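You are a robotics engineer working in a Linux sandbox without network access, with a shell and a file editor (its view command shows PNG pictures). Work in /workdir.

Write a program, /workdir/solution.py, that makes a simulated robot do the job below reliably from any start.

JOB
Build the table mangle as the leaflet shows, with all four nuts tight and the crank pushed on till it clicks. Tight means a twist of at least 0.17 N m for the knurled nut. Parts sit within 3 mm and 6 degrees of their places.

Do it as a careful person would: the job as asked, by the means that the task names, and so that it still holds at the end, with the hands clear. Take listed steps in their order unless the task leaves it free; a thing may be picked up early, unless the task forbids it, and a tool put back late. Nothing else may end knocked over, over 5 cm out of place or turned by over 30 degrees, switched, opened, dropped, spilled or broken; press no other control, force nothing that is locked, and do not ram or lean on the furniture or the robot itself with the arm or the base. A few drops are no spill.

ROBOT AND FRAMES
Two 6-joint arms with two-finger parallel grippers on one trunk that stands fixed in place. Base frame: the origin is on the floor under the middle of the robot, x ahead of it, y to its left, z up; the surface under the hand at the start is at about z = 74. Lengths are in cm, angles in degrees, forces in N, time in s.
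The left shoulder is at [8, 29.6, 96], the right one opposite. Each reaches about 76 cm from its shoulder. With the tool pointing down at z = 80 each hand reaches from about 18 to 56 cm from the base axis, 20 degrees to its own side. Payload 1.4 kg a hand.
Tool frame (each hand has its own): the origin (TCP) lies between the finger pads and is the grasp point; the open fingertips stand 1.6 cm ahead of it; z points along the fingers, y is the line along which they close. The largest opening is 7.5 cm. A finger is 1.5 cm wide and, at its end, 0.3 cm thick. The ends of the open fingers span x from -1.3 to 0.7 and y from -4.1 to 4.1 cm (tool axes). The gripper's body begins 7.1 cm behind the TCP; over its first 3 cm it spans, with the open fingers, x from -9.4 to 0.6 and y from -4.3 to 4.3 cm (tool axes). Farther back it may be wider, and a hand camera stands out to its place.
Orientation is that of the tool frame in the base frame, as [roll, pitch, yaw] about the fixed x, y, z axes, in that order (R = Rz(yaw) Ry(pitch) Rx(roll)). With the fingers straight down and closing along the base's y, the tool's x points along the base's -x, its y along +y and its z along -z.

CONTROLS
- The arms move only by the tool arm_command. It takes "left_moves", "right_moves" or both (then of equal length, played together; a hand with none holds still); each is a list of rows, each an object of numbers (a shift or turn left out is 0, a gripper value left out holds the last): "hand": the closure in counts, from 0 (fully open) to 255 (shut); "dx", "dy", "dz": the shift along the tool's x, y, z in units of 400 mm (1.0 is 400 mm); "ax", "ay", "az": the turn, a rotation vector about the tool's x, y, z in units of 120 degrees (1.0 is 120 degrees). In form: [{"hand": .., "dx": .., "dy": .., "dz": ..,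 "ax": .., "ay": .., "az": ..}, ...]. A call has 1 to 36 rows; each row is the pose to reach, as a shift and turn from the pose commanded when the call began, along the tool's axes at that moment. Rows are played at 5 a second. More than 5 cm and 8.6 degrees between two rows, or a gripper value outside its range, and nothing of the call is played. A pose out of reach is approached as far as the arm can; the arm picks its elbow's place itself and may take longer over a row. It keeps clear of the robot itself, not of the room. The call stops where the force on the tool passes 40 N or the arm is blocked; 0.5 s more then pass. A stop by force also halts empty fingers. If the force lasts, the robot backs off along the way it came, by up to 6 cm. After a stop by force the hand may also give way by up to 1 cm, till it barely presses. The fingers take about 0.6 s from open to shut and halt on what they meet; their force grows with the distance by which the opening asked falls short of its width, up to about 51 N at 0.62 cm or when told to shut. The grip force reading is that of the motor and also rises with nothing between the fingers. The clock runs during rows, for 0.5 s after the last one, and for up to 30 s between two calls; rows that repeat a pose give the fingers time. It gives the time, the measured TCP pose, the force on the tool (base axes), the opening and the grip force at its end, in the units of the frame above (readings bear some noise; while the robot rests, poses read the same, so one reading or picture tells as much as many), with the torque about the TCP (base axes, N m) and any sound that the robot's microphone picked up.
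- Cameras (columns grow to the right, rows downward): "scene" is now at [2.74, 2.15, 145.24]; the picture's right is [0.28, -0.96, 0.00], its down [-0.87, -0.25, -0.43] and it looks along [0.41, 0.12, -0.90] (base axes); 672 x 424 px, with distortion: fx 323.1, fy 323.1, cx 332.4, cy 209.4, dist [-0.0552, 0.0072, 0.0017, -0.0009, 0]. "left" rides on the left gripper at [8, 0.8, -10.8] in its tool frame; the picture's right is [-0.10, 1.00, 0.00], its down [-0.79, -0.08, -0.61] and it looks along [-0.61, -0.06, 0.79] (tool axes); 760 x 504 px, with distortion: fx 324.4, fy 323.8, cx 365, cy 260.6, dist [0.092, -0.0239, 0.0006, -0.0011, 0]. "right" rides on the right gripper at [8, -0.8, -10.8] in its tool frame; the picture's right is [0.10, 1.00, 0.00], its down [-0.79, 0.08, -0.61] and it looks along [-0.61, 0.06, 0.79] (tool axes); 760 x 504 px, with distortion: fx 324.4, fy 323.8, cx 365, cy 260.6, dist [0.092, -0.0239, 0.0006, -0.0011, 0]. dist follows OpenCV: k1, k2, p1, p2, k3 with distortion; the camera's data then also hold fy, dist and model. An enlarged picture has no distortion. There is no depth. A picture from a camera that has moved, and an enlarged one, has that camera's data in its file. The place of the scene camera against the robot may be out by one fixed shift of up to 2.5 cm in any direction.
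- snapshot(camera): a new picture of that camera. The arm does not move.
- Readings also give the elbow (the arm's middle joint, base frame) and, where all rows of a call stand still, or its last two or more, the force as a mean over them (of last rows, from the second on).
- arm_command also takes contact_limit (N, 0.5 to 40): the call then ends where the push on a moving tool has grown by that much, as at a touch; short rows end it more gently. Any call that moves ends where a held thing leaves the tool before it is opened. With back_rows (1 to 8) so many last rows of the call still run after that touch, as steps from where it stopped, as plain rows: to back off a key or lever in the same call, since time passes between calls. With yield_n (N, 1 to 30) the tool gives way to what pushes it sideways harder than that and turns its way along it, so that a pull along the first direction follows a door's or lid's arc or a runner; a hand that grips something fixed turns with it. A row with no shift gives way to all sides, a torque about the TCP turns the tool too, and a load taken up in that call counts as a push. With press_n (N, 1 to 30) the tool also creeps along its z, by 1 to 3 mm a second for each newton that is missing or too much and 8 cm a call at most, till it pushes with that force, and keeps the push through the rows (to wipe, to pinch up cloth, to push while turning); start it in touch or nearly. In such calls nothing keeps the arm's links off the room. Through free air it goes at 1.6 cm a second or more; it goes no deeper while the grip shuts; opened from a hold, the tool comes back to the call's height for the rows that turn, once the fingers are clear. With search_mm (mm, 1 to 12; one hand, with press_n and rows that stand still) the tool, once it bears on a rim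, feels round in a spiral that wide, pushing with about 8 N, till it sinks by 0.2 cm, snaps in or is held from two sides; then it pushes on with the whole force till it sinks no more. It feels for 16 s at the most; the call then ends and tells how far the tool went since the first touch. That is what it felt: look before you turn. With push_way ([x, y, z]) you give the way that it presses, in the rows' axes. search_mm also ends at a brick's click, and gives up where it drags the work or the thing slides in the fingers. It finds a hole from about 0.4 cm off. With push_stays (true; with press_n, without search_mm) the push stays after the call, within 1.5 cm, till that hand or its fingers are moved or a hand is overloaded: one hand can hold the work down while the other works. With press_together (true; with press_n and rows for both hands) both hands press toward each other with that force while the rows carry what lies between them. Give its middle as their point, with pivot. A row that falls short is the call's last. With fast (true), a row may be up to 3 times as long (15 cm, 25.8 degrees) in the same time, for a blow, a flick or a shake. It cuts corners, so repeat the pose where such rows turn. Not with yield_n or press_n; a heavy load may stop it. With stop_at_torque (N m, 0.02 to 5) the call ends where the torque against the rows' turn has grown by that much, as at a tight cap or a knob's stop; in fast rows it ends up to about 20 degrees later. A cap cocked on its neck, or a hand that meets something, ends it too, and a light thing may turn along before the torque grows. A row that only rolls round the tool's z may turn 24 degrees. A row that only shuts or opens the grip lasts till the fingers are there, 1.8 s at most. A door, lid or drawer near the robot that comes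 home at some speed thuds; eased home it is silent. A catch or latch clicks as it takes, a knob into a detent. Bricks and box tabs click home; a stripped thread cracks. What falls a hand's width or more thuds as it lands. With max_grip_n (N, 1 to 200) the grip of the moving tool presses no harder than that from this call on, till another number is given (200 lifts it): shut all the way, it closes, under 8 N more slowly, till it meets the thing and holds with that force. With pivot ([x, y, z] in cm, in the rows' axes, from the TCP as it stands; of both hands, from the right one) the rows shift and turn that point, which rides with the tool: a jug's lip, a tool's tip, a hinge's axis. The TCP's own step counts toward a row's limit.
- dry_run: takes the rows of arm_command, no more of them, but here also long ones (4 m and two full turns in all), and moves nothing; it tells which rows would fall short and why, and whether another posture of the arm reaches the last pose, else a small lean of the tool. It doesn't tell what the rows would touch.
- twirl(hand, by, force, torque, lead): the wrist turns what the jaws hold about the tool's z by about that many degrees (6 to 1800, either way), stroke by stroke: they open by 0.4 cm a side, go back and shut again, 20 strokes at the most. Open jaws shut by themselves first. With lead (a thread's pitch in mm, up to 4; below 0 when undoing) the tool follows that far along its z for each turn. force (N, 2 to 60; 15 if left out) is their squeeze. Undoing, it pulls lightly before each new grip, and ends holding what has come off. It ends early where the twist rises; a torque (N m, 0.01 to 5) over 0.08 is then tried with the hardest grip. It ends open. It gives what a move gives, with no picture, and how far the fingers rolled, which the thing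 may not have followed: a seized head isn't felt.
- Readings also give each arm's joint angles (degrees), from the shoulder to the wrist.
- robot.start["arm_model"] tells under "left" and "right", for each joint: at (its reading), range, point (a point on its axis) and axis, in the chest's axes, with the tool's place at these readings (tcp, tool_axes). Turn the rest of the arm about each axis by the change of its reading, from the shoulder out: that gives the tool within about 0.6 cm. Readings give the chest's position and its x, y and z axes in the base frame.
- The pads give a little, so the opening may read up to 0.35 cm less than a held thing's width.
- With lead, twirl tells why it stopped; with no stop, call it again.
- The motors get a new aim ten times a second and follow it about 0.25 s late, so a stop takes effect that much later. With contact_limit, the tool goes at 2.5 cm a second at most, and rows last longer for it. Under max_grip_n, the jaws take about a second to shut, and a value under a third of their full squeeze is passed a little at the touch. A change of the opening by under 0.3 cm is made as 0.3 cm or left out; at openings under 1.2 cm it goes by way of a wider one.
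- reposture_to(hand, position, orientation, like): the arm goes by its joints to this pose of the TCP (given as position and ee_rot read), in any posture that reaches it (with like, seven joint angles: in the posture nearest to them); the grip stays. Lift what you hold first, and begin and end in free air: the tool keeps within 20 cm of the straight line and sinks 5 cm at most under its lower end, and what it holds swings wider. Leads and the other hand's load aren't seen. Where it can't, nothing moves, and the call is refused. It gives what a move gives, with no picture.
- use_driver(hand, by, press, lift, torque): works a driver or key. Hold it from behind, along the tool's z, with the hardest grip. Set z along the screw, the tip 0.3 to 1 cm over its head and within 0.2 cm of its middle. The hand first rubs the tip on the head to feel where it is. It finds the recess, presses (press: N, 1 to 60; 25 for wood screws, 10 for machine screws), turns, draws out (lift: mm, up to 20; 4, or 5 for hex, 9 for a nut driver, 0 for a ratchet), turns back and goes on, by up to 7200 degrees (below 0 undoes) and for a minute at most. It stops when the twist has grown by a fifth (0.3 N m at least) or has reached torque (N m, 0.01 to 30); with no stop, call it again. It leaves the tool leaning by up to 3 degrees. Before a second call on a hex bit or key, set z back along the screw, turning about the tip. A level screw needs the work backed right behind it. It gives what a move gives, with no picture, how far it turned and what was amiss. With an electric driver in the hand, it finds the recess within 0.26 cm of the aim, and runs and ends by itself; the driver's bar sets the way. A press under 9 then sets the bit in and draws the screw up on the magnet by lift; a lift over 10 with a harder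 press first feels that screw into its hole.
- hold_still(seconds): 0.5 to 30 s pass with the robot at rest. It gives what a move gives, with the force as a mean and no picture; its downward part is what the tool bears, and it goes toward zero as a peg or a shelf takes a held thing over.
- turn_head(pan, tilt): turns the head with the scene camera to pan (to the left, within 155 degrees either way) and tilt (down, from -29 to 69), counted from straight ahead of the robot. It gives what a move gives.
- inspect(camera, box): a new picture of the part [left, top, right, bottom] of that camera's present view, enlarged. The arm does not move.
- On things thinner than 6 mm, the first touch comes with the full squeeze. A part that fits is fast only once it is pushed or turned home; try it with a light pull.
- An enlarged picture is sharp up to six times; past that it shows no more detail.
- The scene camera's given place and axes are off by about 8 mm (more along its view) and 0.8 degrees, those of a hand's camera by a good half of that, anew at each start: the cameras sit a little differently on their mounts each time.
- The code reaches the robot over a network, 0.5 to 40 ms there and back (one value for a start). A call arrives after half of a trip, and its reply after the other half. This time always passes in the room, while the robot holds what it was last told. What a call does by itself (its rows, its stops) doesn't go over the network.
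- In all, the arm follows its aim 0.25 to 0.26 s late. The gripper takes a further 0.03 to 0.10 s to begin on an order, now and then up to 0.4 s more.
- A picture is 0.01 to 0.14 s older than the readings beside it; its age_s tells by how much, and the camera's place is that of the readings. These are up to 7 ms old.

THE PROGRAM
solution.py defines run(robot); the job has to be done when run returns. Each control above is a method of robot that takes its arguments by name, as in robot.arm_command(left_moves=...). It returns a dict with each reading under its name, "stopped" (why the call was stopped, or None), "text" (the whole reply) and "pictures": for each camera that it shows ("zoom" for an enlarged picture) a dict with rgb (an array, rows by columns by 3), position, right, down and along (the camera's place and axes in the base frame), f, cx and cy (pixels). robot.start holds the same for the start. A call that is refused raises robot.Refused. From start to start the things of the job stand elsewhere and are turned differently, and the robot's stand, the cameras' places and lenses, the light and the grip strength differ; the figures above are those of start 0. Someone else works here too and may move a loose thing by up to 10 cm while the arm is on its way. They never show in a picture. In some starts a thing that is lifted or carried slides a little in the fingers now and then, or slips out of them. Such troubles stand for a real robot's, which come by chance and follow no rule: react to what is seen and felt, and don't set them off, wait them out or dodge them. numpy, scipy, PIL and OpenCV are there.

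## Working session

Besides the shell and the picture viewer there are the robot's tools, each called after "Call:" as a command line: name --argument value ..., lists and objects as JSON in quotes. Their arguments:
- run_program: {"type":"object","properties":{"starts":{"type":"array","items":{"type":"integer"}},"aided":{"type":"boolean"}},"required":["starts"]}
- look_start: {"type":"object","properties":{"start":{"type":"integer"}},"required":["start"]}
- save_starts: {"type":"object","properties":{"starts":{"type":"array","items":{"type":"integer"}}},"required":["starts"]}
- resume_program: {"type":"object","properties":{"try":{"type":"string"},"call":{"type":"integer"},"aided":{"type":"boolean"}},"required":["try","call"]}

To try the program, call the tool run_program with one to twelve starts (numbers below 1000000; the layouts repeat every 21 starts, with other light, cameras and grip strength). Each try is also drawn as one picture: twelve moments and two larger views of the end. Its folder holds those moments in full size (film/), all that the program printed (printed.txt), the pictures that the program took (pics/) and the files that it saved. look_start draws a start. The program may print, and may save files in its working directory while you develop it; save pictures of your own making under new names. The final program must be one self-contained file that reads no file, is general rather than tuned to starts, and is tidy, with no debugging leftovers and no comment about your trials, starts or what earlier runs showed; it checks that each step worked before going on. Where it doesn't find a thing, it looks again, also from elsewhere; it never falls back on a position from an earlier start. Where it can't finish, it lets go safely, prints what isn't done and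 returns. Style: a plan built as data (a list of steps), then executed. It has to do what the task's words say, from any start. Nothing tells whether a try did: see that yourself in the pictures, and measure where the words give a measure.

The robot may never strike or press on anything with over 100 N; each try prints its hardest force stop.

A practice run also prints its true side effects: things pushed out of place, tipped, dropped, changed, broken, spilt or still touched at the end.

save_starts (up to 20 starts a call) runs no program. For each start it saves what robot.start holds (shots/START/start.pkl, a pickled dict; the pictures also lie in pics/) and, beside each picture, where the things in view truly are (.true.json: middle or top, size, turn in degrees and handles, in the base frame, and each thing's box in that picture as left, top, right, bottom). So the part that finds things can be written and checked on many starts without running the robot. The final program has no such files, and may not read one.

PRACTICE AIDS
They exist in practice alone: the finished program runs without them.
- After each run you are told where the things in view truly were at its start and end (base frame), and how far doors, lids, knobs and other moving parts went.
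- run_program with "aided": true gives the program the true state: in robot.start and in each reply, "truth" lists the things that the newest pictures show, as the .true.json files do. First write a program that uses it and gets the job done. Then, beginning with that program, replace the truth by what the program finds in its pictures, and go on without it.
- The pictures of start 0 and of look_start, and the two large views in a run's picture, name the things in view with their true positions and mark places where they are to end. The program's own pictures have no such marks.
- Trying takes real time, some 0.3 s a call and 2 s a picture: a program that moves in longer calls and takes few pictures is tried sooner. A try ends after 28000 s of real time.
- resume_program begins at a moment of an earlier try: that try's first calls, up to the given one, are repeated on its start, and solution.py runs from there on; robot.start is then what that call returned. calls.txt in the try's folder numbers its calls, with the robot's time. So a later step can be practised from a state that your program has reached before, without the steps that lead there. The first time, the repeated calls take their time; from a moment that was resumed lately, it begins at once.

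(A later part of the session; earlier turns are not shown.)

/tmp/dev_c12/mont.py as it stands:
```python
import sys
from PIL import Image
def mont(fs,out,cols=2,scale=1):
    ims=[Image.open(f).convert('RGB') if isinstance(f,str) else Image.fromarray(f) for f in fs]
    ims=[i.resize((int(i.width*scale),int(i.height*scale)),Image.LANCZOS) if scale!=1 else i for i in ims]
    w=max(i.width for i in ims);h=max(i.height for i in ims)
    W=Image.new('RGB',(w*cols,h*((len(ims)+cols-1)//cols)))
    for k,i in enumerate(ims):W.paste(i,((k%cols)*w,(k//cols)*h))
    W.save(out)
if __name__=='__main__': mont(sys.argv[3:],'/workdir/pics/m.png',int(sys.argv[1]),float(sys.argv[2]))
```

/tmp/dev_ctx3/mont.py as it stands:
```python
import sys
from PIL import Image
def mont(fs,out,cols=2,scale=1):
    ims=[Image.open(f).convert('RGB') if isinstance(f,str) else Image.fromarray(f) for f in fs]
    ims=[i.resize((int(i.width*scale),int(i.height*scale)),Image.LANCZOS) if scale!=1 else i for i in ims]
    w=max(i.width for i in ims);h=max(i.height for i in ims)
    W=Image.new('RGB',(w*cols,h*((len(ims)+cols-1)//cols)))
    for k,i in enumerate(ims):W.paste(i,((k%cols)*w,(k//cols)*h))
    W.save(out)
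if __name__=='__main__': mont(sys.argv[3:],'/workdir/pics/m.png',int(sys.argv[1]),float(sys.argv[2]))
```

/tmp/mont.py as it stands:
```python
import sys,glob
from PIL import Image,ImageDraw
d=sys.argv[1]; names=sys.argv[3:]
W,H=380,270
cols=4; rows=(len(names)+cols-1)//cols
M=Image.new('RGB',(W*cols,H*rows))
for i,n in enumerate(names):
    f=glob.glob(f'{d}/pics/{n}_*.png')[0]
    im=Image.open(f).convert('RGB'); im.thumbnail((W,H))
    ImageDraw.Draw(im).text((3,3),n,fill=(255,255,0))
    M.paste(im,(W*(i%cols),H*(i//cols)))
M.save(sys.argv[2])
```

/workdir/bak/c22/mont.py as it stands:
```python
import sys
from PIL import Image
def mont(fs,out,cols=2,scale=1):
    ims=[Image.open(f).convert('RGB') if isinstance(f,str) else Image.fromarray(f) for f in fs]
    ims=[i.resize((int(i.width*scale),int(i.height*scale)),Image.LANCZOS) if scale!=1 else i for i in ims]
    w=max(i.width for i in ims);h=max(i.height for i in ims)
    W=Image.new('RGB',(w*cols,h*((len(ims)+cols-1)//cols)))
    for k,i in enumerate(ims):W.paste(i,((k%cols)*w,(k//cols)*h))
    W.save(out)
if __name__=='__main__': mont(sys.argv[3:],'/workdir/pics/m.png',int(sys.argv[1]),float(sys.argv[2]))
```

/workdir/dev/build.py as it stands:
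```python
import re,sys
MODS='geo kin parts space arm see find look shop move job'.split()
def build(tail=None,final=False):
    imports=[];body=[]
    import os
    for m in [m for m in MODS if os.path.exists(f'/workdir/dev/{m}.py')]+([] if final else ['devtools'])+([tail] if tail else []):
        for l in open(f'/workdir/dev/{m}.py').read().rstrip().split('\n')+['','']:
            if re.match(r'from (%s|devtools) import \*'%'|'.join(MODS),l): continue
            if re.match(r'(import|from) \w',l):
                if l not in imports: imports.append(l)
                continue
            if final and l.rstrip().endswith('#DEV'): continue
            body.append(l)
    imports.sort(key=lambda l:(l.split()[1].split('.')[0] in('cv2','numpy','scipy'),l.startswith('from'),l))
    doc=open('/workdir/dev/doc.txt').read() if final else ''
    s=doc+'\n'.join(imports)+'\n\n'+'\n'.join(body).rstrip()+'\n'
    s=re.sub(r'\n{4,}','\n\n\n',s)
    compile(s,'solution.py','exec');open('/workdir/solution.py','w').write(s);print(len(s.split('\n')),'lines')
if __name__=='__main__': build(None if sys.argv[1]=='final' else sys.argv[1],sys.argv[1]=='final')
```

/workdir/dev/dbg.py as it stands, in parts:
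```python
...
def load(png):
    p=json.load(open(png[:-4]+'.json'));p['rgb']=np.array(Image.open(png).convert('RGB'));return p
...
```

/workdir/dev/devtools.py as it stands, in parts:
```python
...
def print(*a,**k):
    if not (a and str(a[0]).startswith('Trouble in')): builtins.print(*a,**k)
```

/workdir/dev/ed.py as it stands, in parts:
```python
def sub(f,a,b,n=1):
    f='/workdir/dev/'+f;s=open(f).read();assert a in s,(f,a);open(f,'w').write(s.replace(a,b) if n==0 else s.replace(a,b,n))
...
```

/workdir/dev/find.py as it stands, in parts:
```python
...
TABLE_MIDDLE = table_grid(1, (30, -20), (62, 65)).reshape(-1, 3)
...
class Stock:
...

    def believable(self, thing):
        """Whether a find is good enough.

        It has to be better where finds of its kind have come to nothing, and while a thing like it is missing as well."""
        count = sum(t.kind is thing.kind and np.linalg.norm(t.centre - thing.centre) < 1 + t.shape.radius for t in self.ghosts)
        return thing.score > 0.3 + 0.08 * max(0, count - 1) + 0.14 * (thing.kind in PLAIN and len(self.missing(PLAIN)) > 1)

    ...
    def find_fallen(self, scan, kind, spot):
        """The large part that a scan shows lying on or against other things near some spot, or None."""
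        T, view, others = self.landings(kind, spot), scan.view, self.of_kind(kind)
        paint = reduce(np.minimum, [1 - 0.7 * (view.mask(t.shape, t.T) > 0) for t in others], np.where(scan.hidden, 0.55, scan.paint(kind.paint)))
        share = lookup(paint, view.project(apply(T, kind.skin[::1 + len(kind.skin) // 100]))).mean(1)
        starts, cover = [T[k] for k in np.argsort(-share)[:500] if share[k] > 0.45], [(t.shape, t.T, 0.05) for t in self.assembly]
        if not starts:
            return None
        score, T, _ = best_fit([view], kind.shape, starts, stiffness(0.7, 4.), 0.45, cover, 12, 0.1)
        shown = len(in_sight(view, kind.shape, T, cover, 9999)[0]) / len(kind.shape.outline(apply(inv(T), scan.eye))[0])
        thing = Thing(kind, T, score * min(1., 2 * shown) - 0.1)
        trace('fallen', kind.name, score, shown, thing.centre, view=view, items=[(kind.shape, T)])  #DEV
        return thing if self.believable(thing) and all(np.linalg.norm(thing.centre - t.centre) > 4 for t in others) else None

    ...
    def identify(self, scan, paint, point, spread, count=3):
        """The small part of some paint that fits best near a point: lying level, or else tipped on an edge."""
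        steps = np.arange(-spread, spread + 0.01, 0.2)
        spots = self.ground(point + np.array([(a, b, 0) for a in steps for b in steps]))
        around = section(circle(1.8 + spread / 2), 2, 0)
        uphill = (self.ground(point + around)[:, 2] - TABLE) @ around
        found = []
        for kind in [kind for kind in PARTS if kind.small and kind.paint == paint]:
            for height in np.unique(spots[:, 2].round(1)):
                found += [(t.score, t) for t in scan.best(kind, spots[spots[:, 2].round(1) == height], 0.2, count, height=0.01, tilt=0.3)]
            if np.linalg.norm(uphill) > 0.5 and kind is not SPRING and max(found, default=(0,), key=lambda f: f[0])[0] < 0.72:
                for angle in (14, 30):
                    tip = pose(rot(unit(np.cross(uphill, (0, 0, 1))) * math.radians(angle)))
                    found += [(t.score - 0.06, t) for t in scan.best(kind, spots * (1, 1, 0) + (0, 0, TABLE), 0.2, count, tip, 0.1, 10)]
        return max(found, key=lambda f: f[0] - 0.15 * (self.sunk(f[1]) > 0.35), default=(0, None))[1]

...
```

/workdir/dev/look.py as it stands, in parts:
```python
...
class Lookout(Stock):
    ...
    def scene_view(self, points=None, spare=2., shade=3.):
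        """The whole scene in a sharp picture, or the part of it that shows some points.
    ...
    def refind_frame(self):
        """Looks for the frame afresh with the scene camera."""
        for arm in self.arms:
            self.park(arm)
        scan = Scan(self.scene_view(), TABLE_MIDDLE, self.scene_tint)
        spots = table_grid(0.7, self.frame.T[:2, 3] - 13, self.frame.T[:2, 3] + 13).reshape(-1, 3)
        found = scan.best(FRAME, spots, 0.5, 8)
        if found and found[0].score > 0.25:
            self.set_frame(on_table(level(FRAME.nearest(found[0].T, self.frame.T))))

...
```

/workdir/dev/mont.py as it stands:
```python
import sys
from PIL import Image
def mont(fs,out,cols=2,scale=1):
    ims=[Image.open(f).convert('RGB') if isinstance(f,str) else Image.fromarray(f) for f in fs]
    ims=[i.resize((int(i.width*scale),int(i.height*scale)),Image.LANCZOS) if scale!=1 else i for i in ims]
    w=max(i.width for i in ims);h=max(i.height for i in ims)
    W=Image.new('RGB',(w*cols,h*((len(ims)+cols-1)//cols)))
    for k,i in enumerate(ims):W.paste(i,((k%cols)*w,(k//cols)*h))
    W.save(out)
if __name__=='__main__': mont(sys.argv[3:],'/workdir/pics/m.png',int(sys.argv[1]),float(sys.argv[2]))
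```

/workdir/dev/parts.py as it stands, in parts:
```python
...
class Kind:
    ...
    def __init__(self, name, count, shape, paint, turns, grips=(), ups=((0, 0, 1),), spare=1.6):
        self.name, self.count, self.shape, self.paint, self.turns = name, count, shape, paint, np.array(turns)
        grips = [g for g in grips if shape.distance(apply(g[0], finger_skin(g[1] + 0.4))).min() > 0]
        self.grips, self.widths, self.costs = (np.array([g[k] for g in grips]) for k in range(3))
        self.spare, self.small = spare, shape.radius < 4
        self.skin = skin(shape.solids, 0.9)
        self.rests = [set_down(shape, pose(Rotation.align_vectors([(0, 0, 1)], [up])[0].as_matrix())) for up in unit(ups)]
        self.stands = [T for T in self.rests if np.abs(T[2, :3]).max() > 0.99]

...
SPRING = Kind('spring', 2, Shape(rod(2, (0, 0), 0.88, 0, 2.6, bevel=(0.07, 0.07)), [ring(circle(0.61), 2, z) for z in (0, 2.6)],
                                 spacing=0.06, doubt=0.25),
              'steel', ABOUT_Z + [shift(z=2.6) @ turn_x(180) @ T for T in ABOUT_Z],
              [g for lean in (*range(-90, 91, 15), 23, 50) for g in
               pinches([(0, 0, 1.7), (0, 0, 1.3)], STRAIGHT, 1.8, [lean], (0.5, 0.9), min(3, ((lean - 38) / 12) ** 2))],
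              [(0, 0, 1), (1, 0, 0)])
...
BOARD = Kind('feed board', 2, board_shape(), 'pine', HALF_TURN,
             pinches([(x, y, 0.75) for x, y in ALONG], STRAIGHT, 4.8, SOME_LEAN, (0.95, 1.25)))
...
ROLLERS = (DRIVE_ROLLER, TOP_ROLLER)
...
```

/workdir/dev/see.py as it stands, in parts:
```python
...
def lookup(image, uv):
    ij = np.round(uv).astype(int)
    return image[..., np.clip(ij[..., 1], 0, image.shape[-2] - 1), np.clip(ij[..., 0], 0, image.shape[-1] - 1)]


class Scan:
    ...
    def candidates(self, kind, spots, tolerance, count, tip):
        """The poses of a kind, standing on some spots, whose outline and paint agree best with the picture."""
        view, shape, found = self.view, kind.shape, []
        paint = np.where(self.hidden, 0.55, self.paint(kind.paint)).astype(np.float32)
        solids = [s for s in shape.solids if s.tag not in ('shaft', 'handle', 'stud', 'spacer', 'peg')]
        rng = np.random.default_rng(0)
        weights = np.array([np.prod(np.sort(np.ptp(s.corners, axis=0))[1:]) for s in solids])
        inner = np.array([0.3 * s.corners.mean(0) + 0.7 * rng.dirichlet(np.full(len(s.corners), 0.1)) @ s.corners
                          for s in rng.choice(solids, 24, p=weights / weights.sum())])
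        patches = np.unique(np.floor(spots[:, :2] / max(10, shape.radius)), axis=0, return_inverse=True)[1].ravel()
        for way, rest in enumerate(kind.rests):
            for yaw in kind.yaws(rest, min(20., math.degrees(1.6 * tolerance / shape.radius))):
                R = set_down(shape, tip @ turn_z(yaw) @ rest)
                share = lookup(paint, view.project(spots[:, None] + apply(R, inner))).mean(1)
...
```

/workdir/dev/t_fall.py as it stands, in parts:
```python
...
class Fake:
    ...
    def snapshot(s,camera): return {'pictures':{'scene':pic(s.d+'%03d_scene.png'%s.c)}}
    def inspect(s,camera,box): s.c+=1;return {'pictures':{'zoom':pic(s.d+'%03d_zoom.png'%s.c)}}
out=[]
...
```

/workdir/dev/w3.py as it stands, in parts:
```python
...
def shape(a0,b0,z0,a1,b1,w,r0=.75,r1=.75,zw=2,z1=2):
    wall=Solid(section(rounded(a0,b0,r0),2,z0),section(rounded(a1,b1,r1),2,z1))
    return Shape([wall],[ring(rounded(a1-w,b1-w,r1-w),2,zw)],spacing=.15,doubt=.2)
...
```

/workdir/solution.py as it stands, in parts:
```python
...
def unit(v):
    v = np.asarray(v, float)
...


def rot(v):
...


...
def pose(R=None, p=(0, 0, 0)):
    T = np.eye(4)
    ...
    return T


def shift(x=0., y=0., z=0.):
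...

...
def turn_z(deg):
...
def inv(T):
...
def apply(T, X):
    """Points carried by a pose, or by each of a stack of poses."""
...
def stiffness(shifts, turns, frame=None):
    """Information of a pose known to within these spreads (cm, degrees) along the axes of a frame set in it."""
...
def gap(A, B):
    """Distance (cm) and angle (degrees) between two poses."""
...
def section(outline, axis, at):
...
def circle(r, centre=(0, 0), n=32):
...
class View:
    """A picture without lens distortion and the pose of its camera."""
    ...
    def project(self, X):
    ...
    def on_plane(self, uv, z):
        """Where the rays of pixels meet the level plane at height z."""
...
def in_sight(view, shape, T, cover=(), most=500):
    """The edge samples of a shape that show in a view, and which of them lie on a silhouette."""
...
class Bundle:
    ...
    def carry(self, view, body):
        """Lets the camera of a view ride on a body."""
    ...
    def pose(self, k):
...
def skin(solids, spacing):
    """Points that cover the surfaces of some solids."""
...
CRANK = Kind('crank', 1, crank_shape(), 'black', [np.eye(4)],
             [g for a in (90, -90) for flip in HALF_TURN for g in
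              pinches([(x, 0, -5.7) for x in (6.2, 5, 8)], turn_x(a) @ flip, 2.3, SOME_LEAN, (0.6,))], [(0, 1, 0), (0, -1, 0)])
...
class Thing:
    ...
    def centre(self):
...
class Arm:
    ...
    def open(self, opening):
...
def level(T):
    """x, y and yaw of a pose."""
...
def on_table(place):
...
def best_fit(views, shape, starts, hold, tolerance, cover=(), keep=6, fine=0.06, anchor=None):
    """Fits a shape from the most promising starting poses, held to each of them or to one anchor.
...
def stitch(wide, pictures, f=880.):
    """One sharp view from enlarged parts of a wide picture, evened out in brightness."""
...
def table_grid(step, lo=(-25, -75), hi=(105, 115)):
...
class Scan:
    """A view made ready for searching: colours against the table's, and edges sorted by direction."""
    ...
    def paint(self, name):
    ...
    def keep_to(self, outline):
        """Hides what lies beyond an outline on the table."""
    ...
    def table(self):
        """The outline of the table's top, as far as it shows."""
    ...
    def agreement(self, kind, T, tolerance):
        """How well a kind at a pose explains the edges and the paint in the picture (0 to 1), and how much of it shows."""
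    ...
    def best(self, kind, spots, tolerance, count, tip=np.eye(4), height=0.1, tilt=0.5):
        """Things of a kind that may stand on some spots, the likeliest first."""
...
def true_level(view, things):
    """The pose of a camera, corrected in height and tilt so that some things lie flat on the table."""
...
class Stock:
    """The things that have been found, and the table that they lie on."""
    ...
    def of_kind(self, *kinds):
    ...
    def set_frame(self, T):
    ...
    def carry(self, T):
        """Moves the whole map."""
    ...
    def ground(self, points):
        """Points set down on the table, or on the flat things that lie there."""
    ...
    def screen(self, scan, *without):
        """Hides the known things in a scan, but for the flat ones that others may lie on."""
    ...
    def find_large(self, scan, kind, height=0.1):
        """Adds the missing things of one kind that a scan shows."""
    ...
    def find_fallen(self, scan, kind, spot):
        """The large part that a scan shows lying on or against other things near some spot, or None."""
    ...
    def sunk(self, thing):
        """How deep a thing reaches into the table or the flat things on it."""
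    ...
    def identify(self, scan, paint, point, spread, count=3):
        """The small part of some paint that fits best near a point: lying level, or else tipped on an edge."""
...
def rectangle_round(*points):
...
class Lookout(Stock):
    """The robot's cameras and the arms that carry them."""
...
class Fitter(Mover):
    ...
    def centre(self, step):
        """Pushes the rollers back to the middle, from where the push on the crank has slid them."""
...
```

View /workdir/runs/060_start109/film.png

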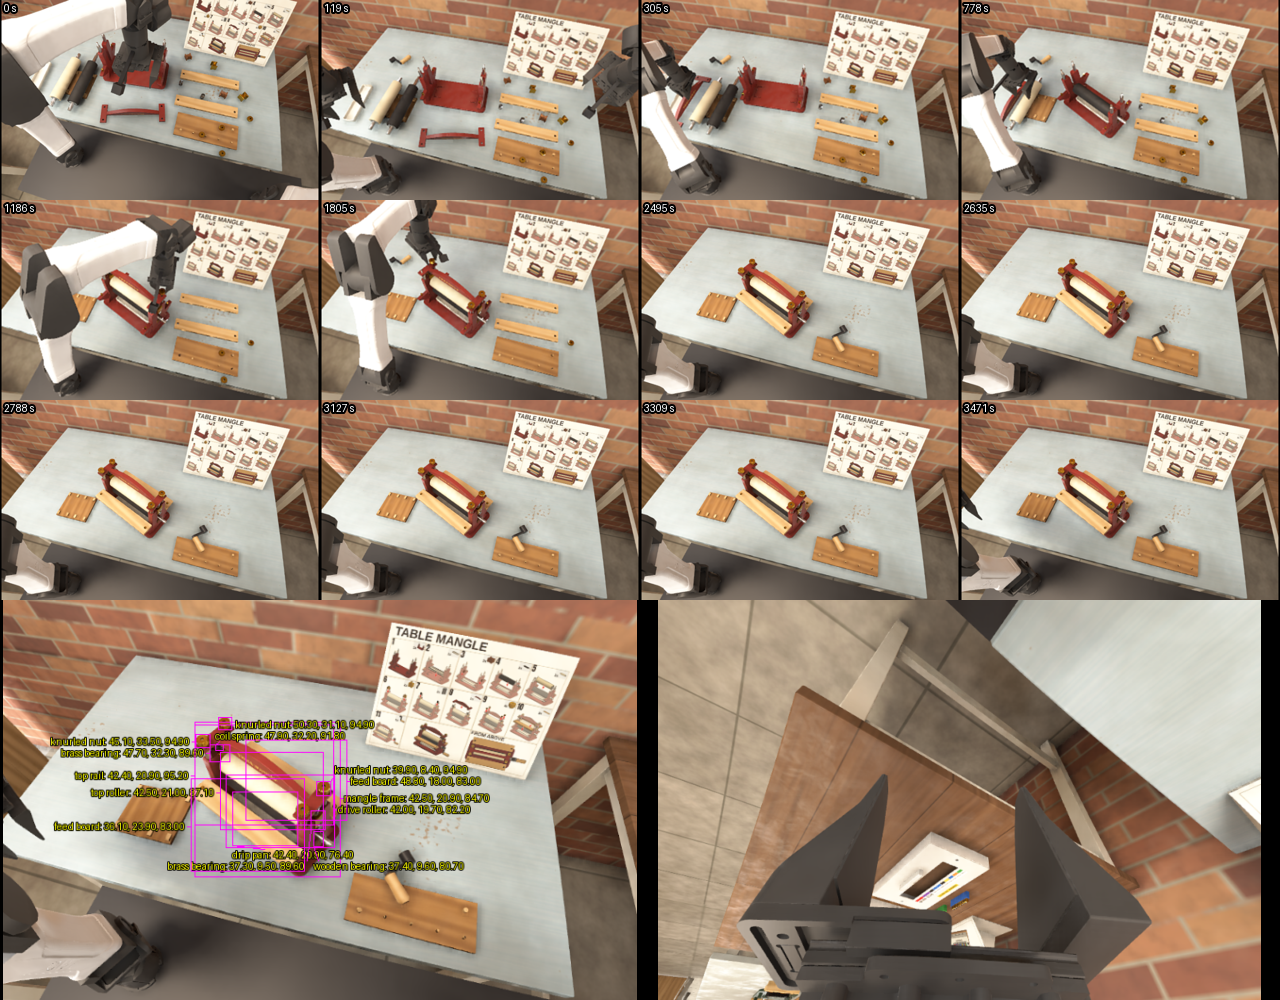

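```bash
cd /workdir; cat > /tmp/common.py <<'E'
import sys,json,glob,time,importlib.util
import numpy as np
from PIL import Image
spec=importlib.util.spec_from_file_location('S',sys.argv[1]); S=importlib.util.module_from_spec(spec); spec.loader.exec_module(S)
def pic(d,n):
    f=glob.glob(f'runs/{d}/pics/{n:03d}_*.png')[0]
    p=json.load(open(f[:-4]+'.json')); p['rgb']=np.array(Image.open(f).convert('RGB')); return p
def scenes(d): return sorted(int(f.split('/')[-1].split('_')[0]) for f in glob.glob(f'runs/{d}/pics/*_scene.png'))
def scene(d,n,fix=np.eye(4)):
    view=S.stitch(pic(d,n),[pic(d,n+k) for k in range(1,10)]); view.cover=[(S.ROBOT_BODY,np.eye(4),0.5)]; view.T=fix@view.T; return view
def first(d):
    view=scene(d,scenes(d)[1]); scan=S.Scan(view,S.TABLE_MIDDLE); tint=scan.white[1:]
    L=S.Stock(); L.outline=scan.table()
    for kind in (S.FRAME,S.LEAFLET,S.BOARD,S.PEG_BOARD,S.RAIL): L.find_large(scan,kind,1.5)
    fix=np.eye(4)
    for _ in range(2):
        T=S.true_level(view,L.things)@S.inv(view.T); L.carry(T); view.T=T@view.T; fix=T@fix
    L.things=[]; scan=S.Scan(view,S.TABLE_MIDDLE); L.outline=S.rectangle_round(scan.table())
    for kind in (S.FRAME,S.LEAFLET,S.PEG_BOARD): L.find_large(scan,kind)
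    return L,fix,tint
def show(t): return None if t is None else (t.kind.name,t.centre.round(1).tolist(),t.T[2,:3].round(2).tolist(),round(float(t.score),2))
E
cat > /tmp/c109.py <<'E'
exec(open('/tmp/common.py').read())
d='060_start109'; L,fix,tint=first(d); ns=scenes(d); print(ns)
for n in (ns[-1],):
    view=scene(d,n,fix); scan=S.Scan(view,S.TABLE_MIDDLE,tint)
    c=np.array([46.,17.]); spots=S.table_grid(0.7,c-13,c+13).reshape(-1,3)
    for hide in ([],['black','cream'],['pine'],['white']):
        for p in hide: scan.hidden|=scan.paint(p)
        found=scan.best(S.FRAME,spots,0.5,8)
        print(hide,[(np.round(S.level(f.T),1).tolist(),round(float(f.score),2)) for f in found[:3]])
        if hide==['pine']: L.set_frame(found[0].T)
    scan=S.Scan(view,S.TABLE_MIDDLE,tint); L.screen(scan); scan.keep_to(L.outline)
    L.find_large(scan,S.CRANK,0.3)
    for t in L.of_kind(S.CRANK):
        L.things.remove(t); print(show(t),L.sunk(t)); t0=time.time()
        f=L.find_fallen(scan,S.CRANK,t.centre); print(show(f),f and L.sunk(f),f and scan.agreement(S.CRANK,f.T,0.1),scan.agreement(S.CRANK,t.T,0.1),time.time()-t0)
print([r[2,:3].round(2) for r in S.CRANK.rests])
E
cat > /tmp/c128.py <<'E'
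exec(open('/tmp/common.py').read())
import math
d='060_start128'; L,fix,tint=first(d); ns=scenes(d); print(ns)
view=scene(d,555,fix); scan=S.Scan(view,S.TABLE_MIDDLE,tint); L.things=L.of_kind(S.LEAFLET,S.PEG_BOARD)
for k in (S.FRAME,S.RAIL,S.BOARD): L.find_large(scan,k)
print([show(t) for t in L.things])
def trial(scan,point,spread):
    t0=time.time(); print(' level',show(L.identify(scan,'brown',point,spread,3)),round(time.time()-t0,1))
    steps=np.arange(-spread,spread+0.01,0.2); spots=L.ground(point+np.array([(a,b,0) for a in steps for b in steps]))
    out=[];t0=time.time()
    for up in S.section(S.circle(1,n=8),2,0):
        for angle in (14,30):
            tip=S.pose(S.rot(S.unit(np.cross(up,(0,0,1)))*math.radians(angle)))
            out+=scan.best(S.WOOD,spots,0.2,2,tip,0.1,10)[:1]
    out.sort(key=lambda t:-t.score); print(' tipped',[show(t) for t in out[:3]],round(time.time()-t0,1))
v=S.View(pic(d,565)); v.T=fix@v.T
point=v.on_plane(v.size/2,S.TABLE+1.3); print(point)
trial(S.Lookout.scan(L,v,point,tint),point,0.6)
rail=L.of_kind(S.RAIL)[0]
w=S.View(pic(d,572))
starts=[S.shift(a,b)@rail.T@S.turn_z(c) for a in np.arange(-3,3.1,0.75) for b in np.arange(-3,3.1,0.75) for c in (-4,0,4)]
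sc,T,_=S.best_fit([w],rail.shape,starts,S.stiffness(2.,5.),0.4,keep=10); print('rail',sc,S.gap(T,rail.T))
v=S.View(pic(d,570)); v.T=rail.T@S.inv(T)@v.T
point=v.on_plane(v.size*(0.5,0.47),S.TABLE+1.4); print(point)
htint=S.Scan(w,S.TABLE_MIDDLE).white[1:]
trial(S.Lookout.scan(L,v,point,htint,detail=28),point,1.)
E
(python3 /tmp/c109.py solution.py > /tmp/o109 2>&1 &  python3 /tmp/c128.py solution.py > /tmp/o128 2>&1; wait); cat /tmp/o109 /tmp/o128; grep -n "^def least_score" -A4 solution.py; sed -n 806,813p solution.py; ls runs | sed 's/.*_start//' | sort -n | uniq | tr '\n' ' '
```

```text
[0, 8, 109, 150, 232, 254, 271, 1413, 1460, 1489, 1513, 1523, 1550, 1567, 1584, 1614, 1635, 1673, 1704, 1751, 1770, 1810, 1844, 1861, 1881, 1909, 1966, 1976, 1986]
[] [([46.0, 21.6, 89.2], 0.06), ([48.2, 22.5, 98.1], 0.06), ([49.0, 23.7, 84.0], 0.05)]
['black', 'cream'] [([39.3, 20.7, 64.8], 0.24), ([39.0, 20.4, 63.9], 0.16), ([40.3, 19.9, 59.5], 0.15)]
['pine'] [([39.3, 20.7, 64.8], 0.44), ([39.8, 21.6, 61.9], 0.24), ([40.8, 20.5, 59.5], 0.21)]
['white'] [([39.3, 20.7, 64.8], 0.44), ([39.8, 21.6, 61.9], 0.24), ([40.8, 20.5, 59.5], 0.21)]
('crank', [16.7, 78.7, 75.3], [-0.0, -1.0, 0.0], 0.49) -0.03840313278351459
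None None None (np.float64(0.0), np.float64(0.0)) 3.4517691135406494
[array([0., 1., 0.]), array([ 0., -1.,  0.])]
[0, 11, 111, 406, 555, 579, 623, 649, 680, 779, 807, 831, 866, 939, 970, 1032, 1060, 1087]
[('leaflet', [81.2, -1.2, 87.1], [-0.0, 0.0, 1.0], 0.88), ('peg board', [31.9, 4.5, 74.5], [0.0, -0.01, 1.0], 0.8), ('top rail', [54.0, -11.0, 75.8], [0.02, -0.0, 1.0], 0.65), ('feed board', [42.9, 15.2, 74.6], [0.0, -0.0, 1.0], 0.78), ('feed board', [56.0, 7.2, 74.6], [-0.0, 0.0, 1.0], 0.75)]
[41.35947757 -2.6624727  75.3       ]
 level ('wooden bearing', [41.3, -2.5, 75.1], [0.0, 0.0, 1.0], 0.32) 0.5
 tipped [('wooden bearing', [41.1, -2.5, 75.5], [0.29, 0.01, 0.96], 0.53), ('wooden bearing', [41.1, -2.5, 75.6], [0.29, 0.01, 0.96], 0.53), ('wooden bearing', [41.1, -2.5, 75.5], [0.3, 0.0, 0.96], 0.52)] 7.4
rail 0.6473583595790022 (3.2728128390569906, 1.6722160405991475)
[40.88845112 -2.34726934 75.4       ]
 level ('wooden bearing', [40.5, -2.8, 75.3], [-0.0, 1.0, -0.0], 0.21) 0.9
 tipped [('wooden bearing', [41.0, -2.2, 76.1], [0.3, 0.03, 0.95], 0.57), ('wooden bearing', [41.0, -2.4, 75.8], [0.3, 0.03, 0.95], 0.57), ('wooden bearing', [41.0, -2.5, 75.6], [-0.29, -0.04, 0.96], 0.54)] 13.0
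2137:def least_score(kind):
2138-    """How well a close picture has to bear out a thing of some kind."""
2139-    return 0.2 if kind is SPRING else 0.28
2140-
2141-
CRANK = Kind('crank', 1, crank_shape(), 'black', [np.eye(4)],
             [g for a in (90, -90) for flip in HALF_TURN for g in
              pinches([(x, 0, -5.7) for x in (6.2, 5, 8)], turn_x(a) @ flip, 2.3, SOME_LEAN, (0.6,))], [(0, 1, 0), (0, -1, 0)])
SHAFT_END = Shape(rod(0, (0, 0), 0.8, -13.6, -14.47, bevel=(0, 0.12)), spacing=0.05)
ROLLERS = (DRIVE_ROLLER, TOP_ROLLER)
LONG = (*ROLLERS, RAIL, BOARD, PAN)
PARTS = [FRAME, RAIL, DRIVE_ROLLER, TOP_ROLLER, BOARD, PAN, CRANK, BRASS, NUT, WOOD, SPRING]

0 7 8 10 11 20 21 22 23 24 25 26 27 28 29 30 31 32 33 34 35 36 37 38 39 40 41 42 43 44 45 46 47 48 49 50 51 52 53 54 55 56 57 58 59 60 61 63 64 65 66 67 68 69 70 71 72 73 74 75 76 77 78 79 80 81 82 84 85 86 87 88 90 91 93 98 100 101 102 105 107 109 111 112 114 121 122 123 126 128 133 143 164 
```

```bash
cd /workdir; cat > /tmp/c109.py <<'E'
exec(open('/tmp/common.py').read())
d='060_start109'; L,fix,tint=first(d); ns=scenes(d)
L.set_frame(S.on_table([39.3,20.7,64.8])); peg=L.of_kind(S.PEG_BOARD)[0]; print(show(peg))
L.outline=S.rectangle_round(peg.centre[:2]+np.array([(-15,-15),(20,-15),(20,16),(-15,16)]))
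for n in (1489,1986):
    view=scene(d,n,fix)
    scan=S.Scan(view,S.TABLE_MIDDLE,tint); L.screen(scan); scan.keep_to(L.outline)
    L.find_large(scan,S.CRANK,0.3)
    for t in L.of_kind(S.CRANK):
        L.things.remove(t); print(show(t),L.sunk(t)); t0=time.time()
        f=L.find_fallen(scan,S.CRANK,t.centre); print(show(f),f and L.sunk(f),f and scan.agreement(S.CRANK,f.T,0.1),scan.agreement(S.CRANK,t.T,0.1),time.time()-t0)
        if f: print('low',S.apply(f.T,f.shape.corners)[:,2].min())
E
python3 /tmp/c109.py solution.py; ls runs/060_start109/pics | grep png | sort -n | awk -F_ '$1>=1440 && $1<=1640' | sed 's/_zoom.png//' | tr '\n' ' '; head -8 runs/060_start109/printed.txt; sed -n 1p runs/060_start87/printed.txt
```

```text
('peg board', [24.9, -13.5, 74.5], [0.0, -0.01, 1.0], 0.82)
1447 1450 1460_scene.png 1461 1462 1463 1464 1465 1466 1467 1468 1469 1473 1479 1482 1489_scene.png 1490 1491 1492 1493 1494 1495 1496 1497 1498 1502 1505 1509 1513_scene.png 1514 1515 1516 1517 1518 1519 1520 1521 1522 1523_scene.png 1524 1525 1526 1527 1528 1529 1530 1531 1532 1536 1540 1543 1550_scene.png 1551 1552 1553 1554 1555 1556 1557 1558 1559 1563 1567_scene.png 1568 1569 1570 1571 1572 1573 1574 1575 1576 1580 1584_scene.png 1585 1586 1587 1588 1589 1590 1591 1592 1593 1598 1601 1604 1608 1614_scene.png 1615 1616 1617 1618 1619 1620 1621 1622 1623 1627 1631 1635_scene.png 1636 1637 1638 1639 1640 Trouble in check_pan: the drip pan is no longer where it was.
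Trouble in fit: the left arm was stopped: stopped in row 5 (left hand): the held thing left the tool; the commanded pose is now the measured one.
Trouble in fit: no grip is to be had on the drip pan.
Trouble in fit: the drip pan is no longer where it was.
Trouble in fit: the knurled nut has missed its pin.
Trouble in fit: the left arm was stopped: stopped in row 4 (left hand): the force on the tool passed its limit at 49 N (the readings are from after the stop); the commanded pose is now the measured one.
Trouble in fit: the left arm was stopped: stopped in row 5 (left hand): the force on the tool passed its limit at 53 N (the readings are from after the stop); the commanded pose is now the measured one.
Trouble in fit: no grip is to be had on the crank.
Trouble in fit: the spring lies otherwise than it seemed.
```

View /workdir/runs/060_start87/film.png

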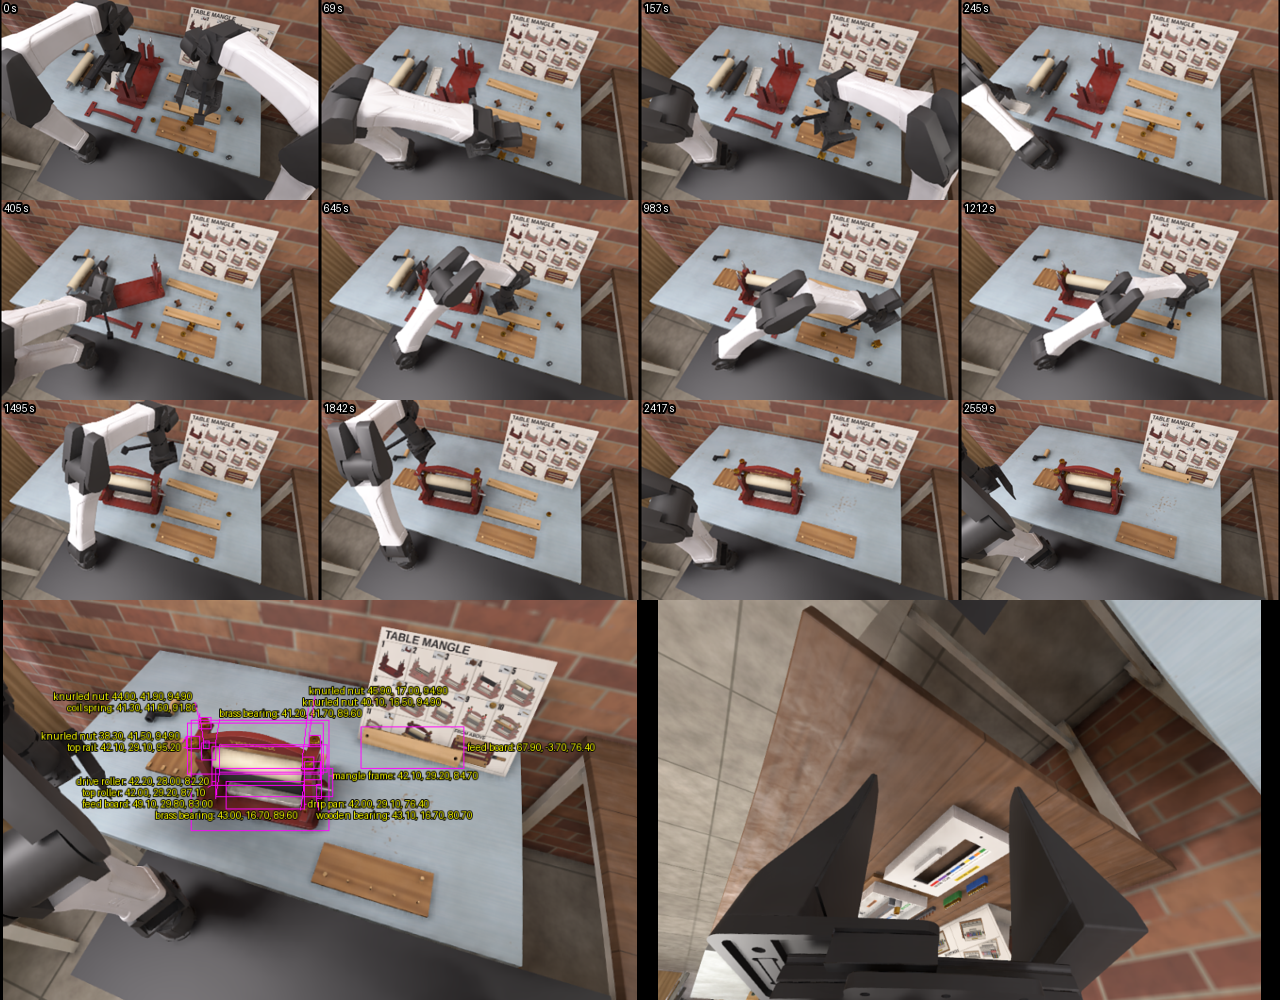

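```bash
cd /workdir; cat > /tmp/c109.py <<'E'
exec(open('/tmp/common.py').read())
import cv2
d='060_start109'; L,fix,tint=first(d); ns=scenes(d)
L.set_frame(S.on_table([39.3,20.7,64.8])); peg=L.of_kind(S.PEG_BOARD)[0]; print(show(peg))
tiles=[]
for n,spot in ((1460,(34,-8)),(1489,(32,-10)),(1986,(30,-6)),(1986,(36,-12))):
    view=scene(d,n,fix)
    scan=S.Scan(view,S.TABLE_MIDDLE,tint); t0=time.time()
    f=L.find_fallen(scan,S.CRANK,np.array(spot,float)); print(show(f),f and L.sunk(f),f and scan.agreement(S.CRANK,f.T,0.1),time.time()-t0)
    u,v=view.project(np.array([32,-9,75.])).astype(int); im=cv2.resize(view.rgb[v-95:v+95,u-95:u+95],None,fx=2,fy=2)
    if f:
        print('low',S.apply(f.T,f.shape.corners)[:,2].min())
        idx=S.in_sight(view,f.shape,f.T)[0]
        for p in (view.project(S.apply(f.T,f.shape.points[idx]))-(u-95,v-95))*2: cv2.circle(im,tuple(int(a) for a in p),1,(0,255,0),-1)
    tiles.append(im)
Image.fromarray(np.hstack(tiles)).save('/tmp/f109.png')
E
python3 /tmp/c109.py solution.py; python3 /tmp/mont.py runs/060_start109 /tmp/m109.png 1473 1479 1482 1502 1505 1509 1536 1540; python3 -c "
from PIL import Image
a,b=Image.open('/tmp/m109.png'),Image.open('/tmp/f109.png');M=Image.new('RGB',(1520,a.height+b.height));M.paste(a,(0,0));M.paste(b,(0,a.height));M.save('/tmp/m109.png')"; grep -n "^def crank_shape" -A12 solution.py
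```

```text
('peg board', [24.9, -13.5, 74.5], [0.0, -0.01, 1.0], 0.82)
None None None 1.7815256118774414
None None None 1.8655381202697754
None None None 2.2671704292297363
None None None 1.879481315612793
710:def crank_shape():
711-    arm = [(0.79, -1), (0.79, -6.08), (0, -6.63), (-0.79, -6.08), (-0.79, -1)]
712-    handle = [(2.9, 0.75), (3.4, 1.12), (5., 1.05), (7.7, 1.27), (8.85, 1.27), (9.45, 0.75)]
713-    solids = rod(0, (0, 0), 1.28, 0, 2.92, bevel=(0.06, 0.06)) + [prism(arm, 0, 2.25, 2.89)]
714-    solids += [cone(0, (0, -5.7), r0, r1, x0, x1, 'handle') for (x0, r0), (x1, r1) in zip(handle, handle[1:])]
715-    return Shape(solids, [ring(circle(0.74), 0, 0), ring(circle(1.28), 0, 2.12)], spacing=0.1)
716-
717-
718-def pinches(centres, closing, width, leans, depths=(0.65,), cost=0.):
719-    """Grips as (tool pose in the part's frame, width, cost). closing turns the tool about the centre."""
720-    return [(shift(*centre) @ closing @ tool(0, lean) @ shift(0.05, 0, -depth), width, cost + 0.3 * i + 0.4 * j)
721-            for i, centre in enumerate(centres) for lean in leans for j, depth in enumerate(depths)]
722-
```

View /tmp/m109.png

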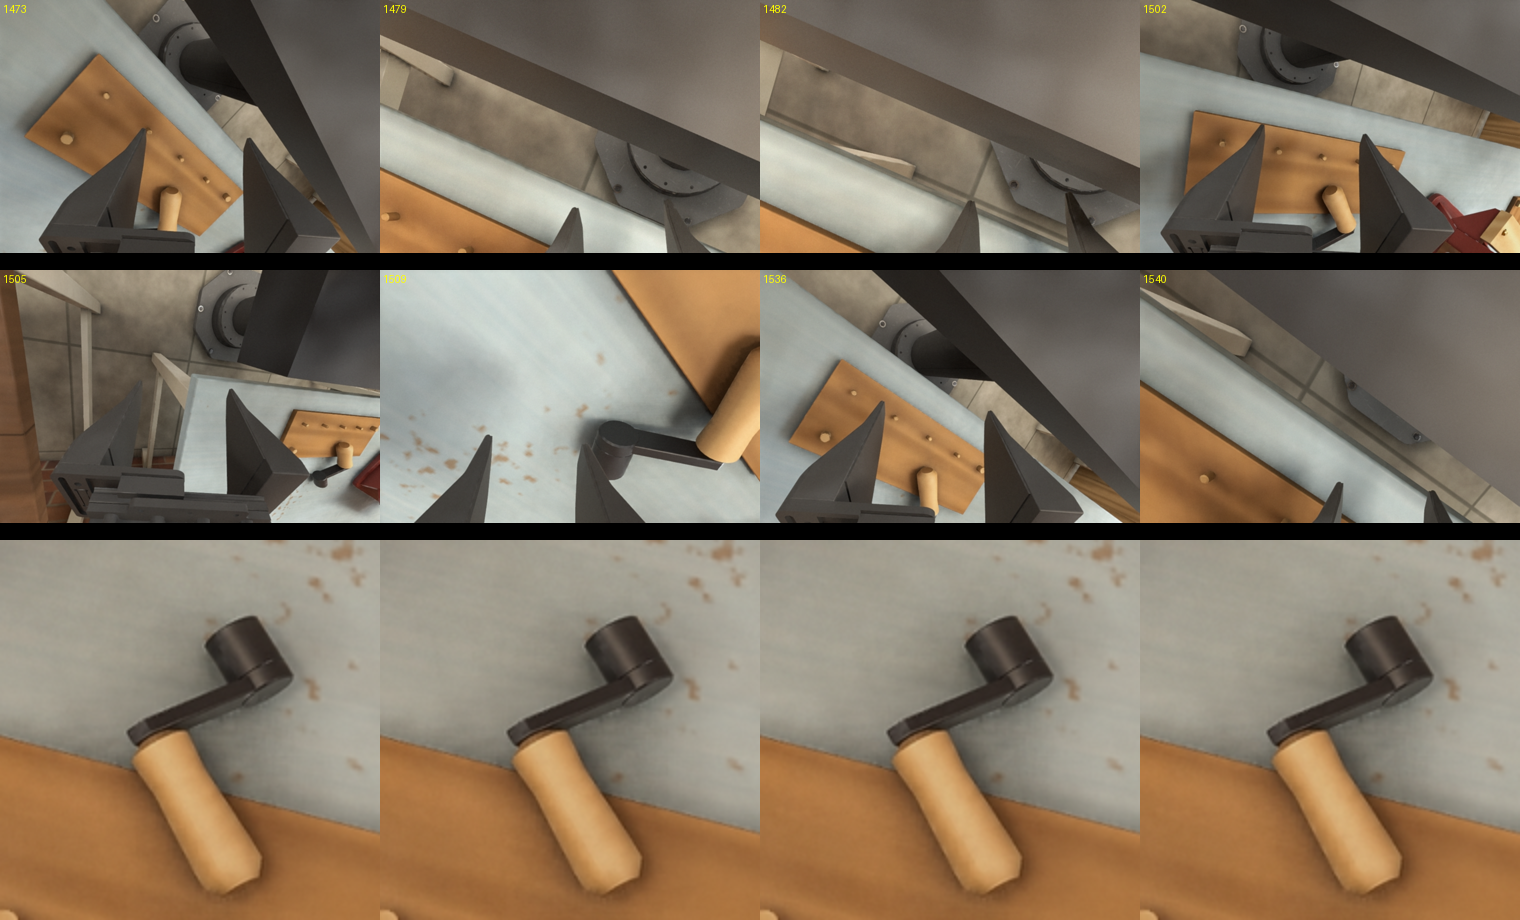

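```bash
cd /workdir/dev; export PYTHONPATH=.:$PYTHONPATH; cat > /tmp/e_27.py <<'E'
from ed import sub
sub('parts.py','''        self.skin = skin(shape.solids, 0.9)
''','''        self.skin = skin(shape.solids, 0.9)
        self.painted = [s for s in shape.solids if s.tag not in ('shaft', 'handle', 'stud', 'spacer', 'peg')]
''')
import glob
f=[m for m in ('see.py','find.py') if "solids = [s for s in shape.solids if s.tag not in ('shaft'" in open(m).read()][0]
sub(f,'''        view, shape, found = self.view, kind.shape, []
''','''        view, shape, solids, found = self.view, kind.shape, kind.painted, []
''')
sub(f,'''        solids = [s for s in shape.solids if s.tag not in ('shaft', 'handle', 'stud', 'spacer', 'peg')]
''','')
sub('find.py','''        share = lookup(paint, view.project(apply(T, kind.skin[::1 + len(kind.skin) // 100]))).mean(1)
''','''        points = skin(kind.painted, 0.9)
        uv = view.project(apply(T, points[::1 + len(points) // 100]))
        share = lookup(paint, uv).mean(1) * (lookup(scan.hidden, uv).mean(1) < 0.5)
''')
sub('look.py','''        scan = Scan(self.scene_view(), TABLE_MIDDLE, self.scene_tint)
        spots = table_grid(0.7,''','''        scan = Scan(self.scene_view(), TABLE_MIDDLE, self.scene_tint)
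        for kind in {t.kind for t in self.assembly} & {*ROLLERS, BOARD}:
            scan.hidden |= scan.paint(kind.paint)
        spots = table_grid(0.7,''')
sub('look.py','"""Looks for the frame afresh with the scene camera."""','"""Looks for the frame afresh with the scene camera; the rollers and boards on it may hide it."""')
sub('find.py','''        count = sum(t.kind is thing.kind and np.linalg.norm(t.centre - thing.centre) < 1 + t.shape.radius for t in self.ghosts)
''','''        count = self.misses(thing.kind, thing.centre)
''')
sub('find.py','''    def believable(self, thing):''','''    def misses(self, kind, point):
        """How many finds of some kind have come to nothing near a point."""
        return sum(t.kind is kind and np.linalg.norm(t.centre - point) < 1 + t.shape.radius for t in self.ghosts)

    def believable(self, thing):''')
sub('find.py','''            if np.linalg.norm(uphill) > 0.5 and kind is not SPRING and max(found, default=(0,), key=lambda f: f[0])[0] < 0.72:
                for angle in (14, 30):
                    tip = pose(rot(unit(np.cross(uphill, (0, 0, 1))) * math.radians(angle)))
''','''            best = max((score for score, _ in found), default=0.)
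            slopes = [uphill] if np.linalg.norm(uphill) > 0.5 and best < 0.72 else []
            if not slopes and 0.1 < best < 0.45 and self.misses(kind, point):
                slopes = section(circle(1, n=5), 2, 0)
            for slope in slopes if kind is not SPRING else []:
                for angle in (14, 30):
                    tip = pose(rot(unit(np.cross(slope, (0, 0, 1))) * math.radians(angle)))
''')
E
python3 /tmp/e_27.py; python3 build.py final; cd ..; cp solution.py /tmp/new.py; cp bak/c22/final_d.py solution.py
cat > /tmp/c128b.py <<'E'
src=open('/tmp/c128.py').read()
a,b=src.index('def trial'),src.index('v=S.View(pic(d,565))')
exec(src[:a]+'''def trial(scan,point,spread):
    L.ghosts=[]; t=L.identify(scan,'brown',point,spread,3); print(' first',show(t)); L.ghosts=[t]; t0=time.time()
    print(' again',show(L.identify(scan,'brown',point,spread,3)),round(time.time()-t0,1))
'''+src[b:])
E
(python3 /tmp/c109.py /tmp/new.py > /tmp/o109 2>&1 &  python3 /tmp/c128b.py /tmp/new.py > /tmp/o128 2>&1; wait); cat /tmp/o109 /tmp/o128; sed -n 1,60p dev/t_fall.py
```

```text
3522 lines
('peg board', [24.9, -13.5, 74.5], [0.0, -0.01, 1.0], 0.82)
('crank', [31.2, -10.7, 75.8], [0.04, -0.99, -0.12], 0.51) -0.04599069968925562 (np.float64(0.4162552512097364), np.float64(1.0)) 2.325455665588379
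low 74.04520278907438
('crank', [31.1, -10.7, 76.0], [0.03, -0.99, -0.12], 0.52) -0.21118534525937205 (np.float64(0.42300694002114375), np.float64(1.0)) 2.3195438385009766
low 74.21159987733215
None None None 2.257213592529297
('crank', [31.1, -10.7, 76.0], [0.03, -0.99, -0.12], 0.52) -0.2243220716176978 (np.float64(0.42166217554288593), np.float64(1.0)) 2.120532512664795
low 74.23301811927591
[0, 11, 111, 406, 555, 579, 623, 649, 680, 779, 807, 831, 866, 939, 970, 1032, 1060, 1087]
[('leaflet', [81.2, -1.2, 87.1], [-0.0, 0.0, 1.0], 0.88), ('peg board', [31.9, 4.5, 74.5], [0.0, -0.01, 1.0], 0.8), ('top rail', [54.0, -11.0, 75.8], [0.02, -0.0, 1.0], 0.65), ('feed board', [42.9, 15.2, 74.6], [0.0, -0.0, 1.0], 0.78), ('feed board', [56.0, 7.2, 74.6], [-0.0, 0.0, 1.0], 0.75)]
[41.35947757 -2.6624727  75.3       ]
 first ('wooden bearing', [41.3, -2.5, 75.1], [0.0, 0.0, 1.0], 0.32)
 again ('wooden bearing', [41.1, -2.5, 75.5], [0.29, 0.01, 0.96], 0.54) 5.6
rail 0.6473583595790022 (3.2728128390569906, 1.6722160405991475)
[40.88845112 -2.34726934 75.4       ]
 first ('wooden bearing', [40.5, -2.8, 75.3], [-0.0, 1.0, -0.0], 0.21)
 again ('wooden bearing', [41.0, -2.4, 75.8], [0.3, 0.03, 0.95], 0.57) 10.7
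from u5 import *
import glob,json,sys,find,time
def pic(f): return dict(json.load(open(f[:-3]+'json')),rgb=cv2.imread(f)[...,::-1].copy())
class Fake:
    def __init__(s,run,c): s.d='../runs/'+run+'/pics/';s.c=c
    def snapshot(s,camera): return {'pictures':{'scene':pic(s.d+'%03d_scene.png'%s.c)}}
    def inspect(s,camera,box): s.c+=1;return {'pictures':{'zoom':pic(s.d+'%03d_zoom.png'%s.c)}}
out=[]
def tr(*a,view=None,items=()):
    print(*a)
    if view is not None:
        u=view.project(items[0][1][:3,3]).astype(int);out.append(overlay(view,items)[max(0,u[1]-150):,max(0,u[0]-200):][:300,:400,::-1])
find.trace=tr
for run,state,c,kind,off in eval(sys.argv[1]):
    shop=st(run+'/state_%s.pkl'%state);shop.robot=Fake(run,c)
    for a in shop.arms:
        sw=115*SIDES[a.side];a.measured=a.commanded=chain(a.side,a.joints(tool(sw,8,0,foot(a.side)+apply(turn_z(sw),(21,0,5))))[0])[0]
    th=sorted(shop.of_kind(kind),key=lambda t:t.place is None)[0];shop.things.remove(th);view=shop.scene_view();t=time.time()
    shop.find_fallen(Scan(view,TABLE_MIDDLE,shop.scene_tint),kind,shop.frame.centre+off);print('  ',shop.missing()==[],th.centre,round(time.time()-t))
out+=[0*out[0]]*(-len(out)%4);cv2.imwrite('../pics/m.png',np.vstack([np.hstack(out[i:i+4]) for i in range(0,len(out),4)]))
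```

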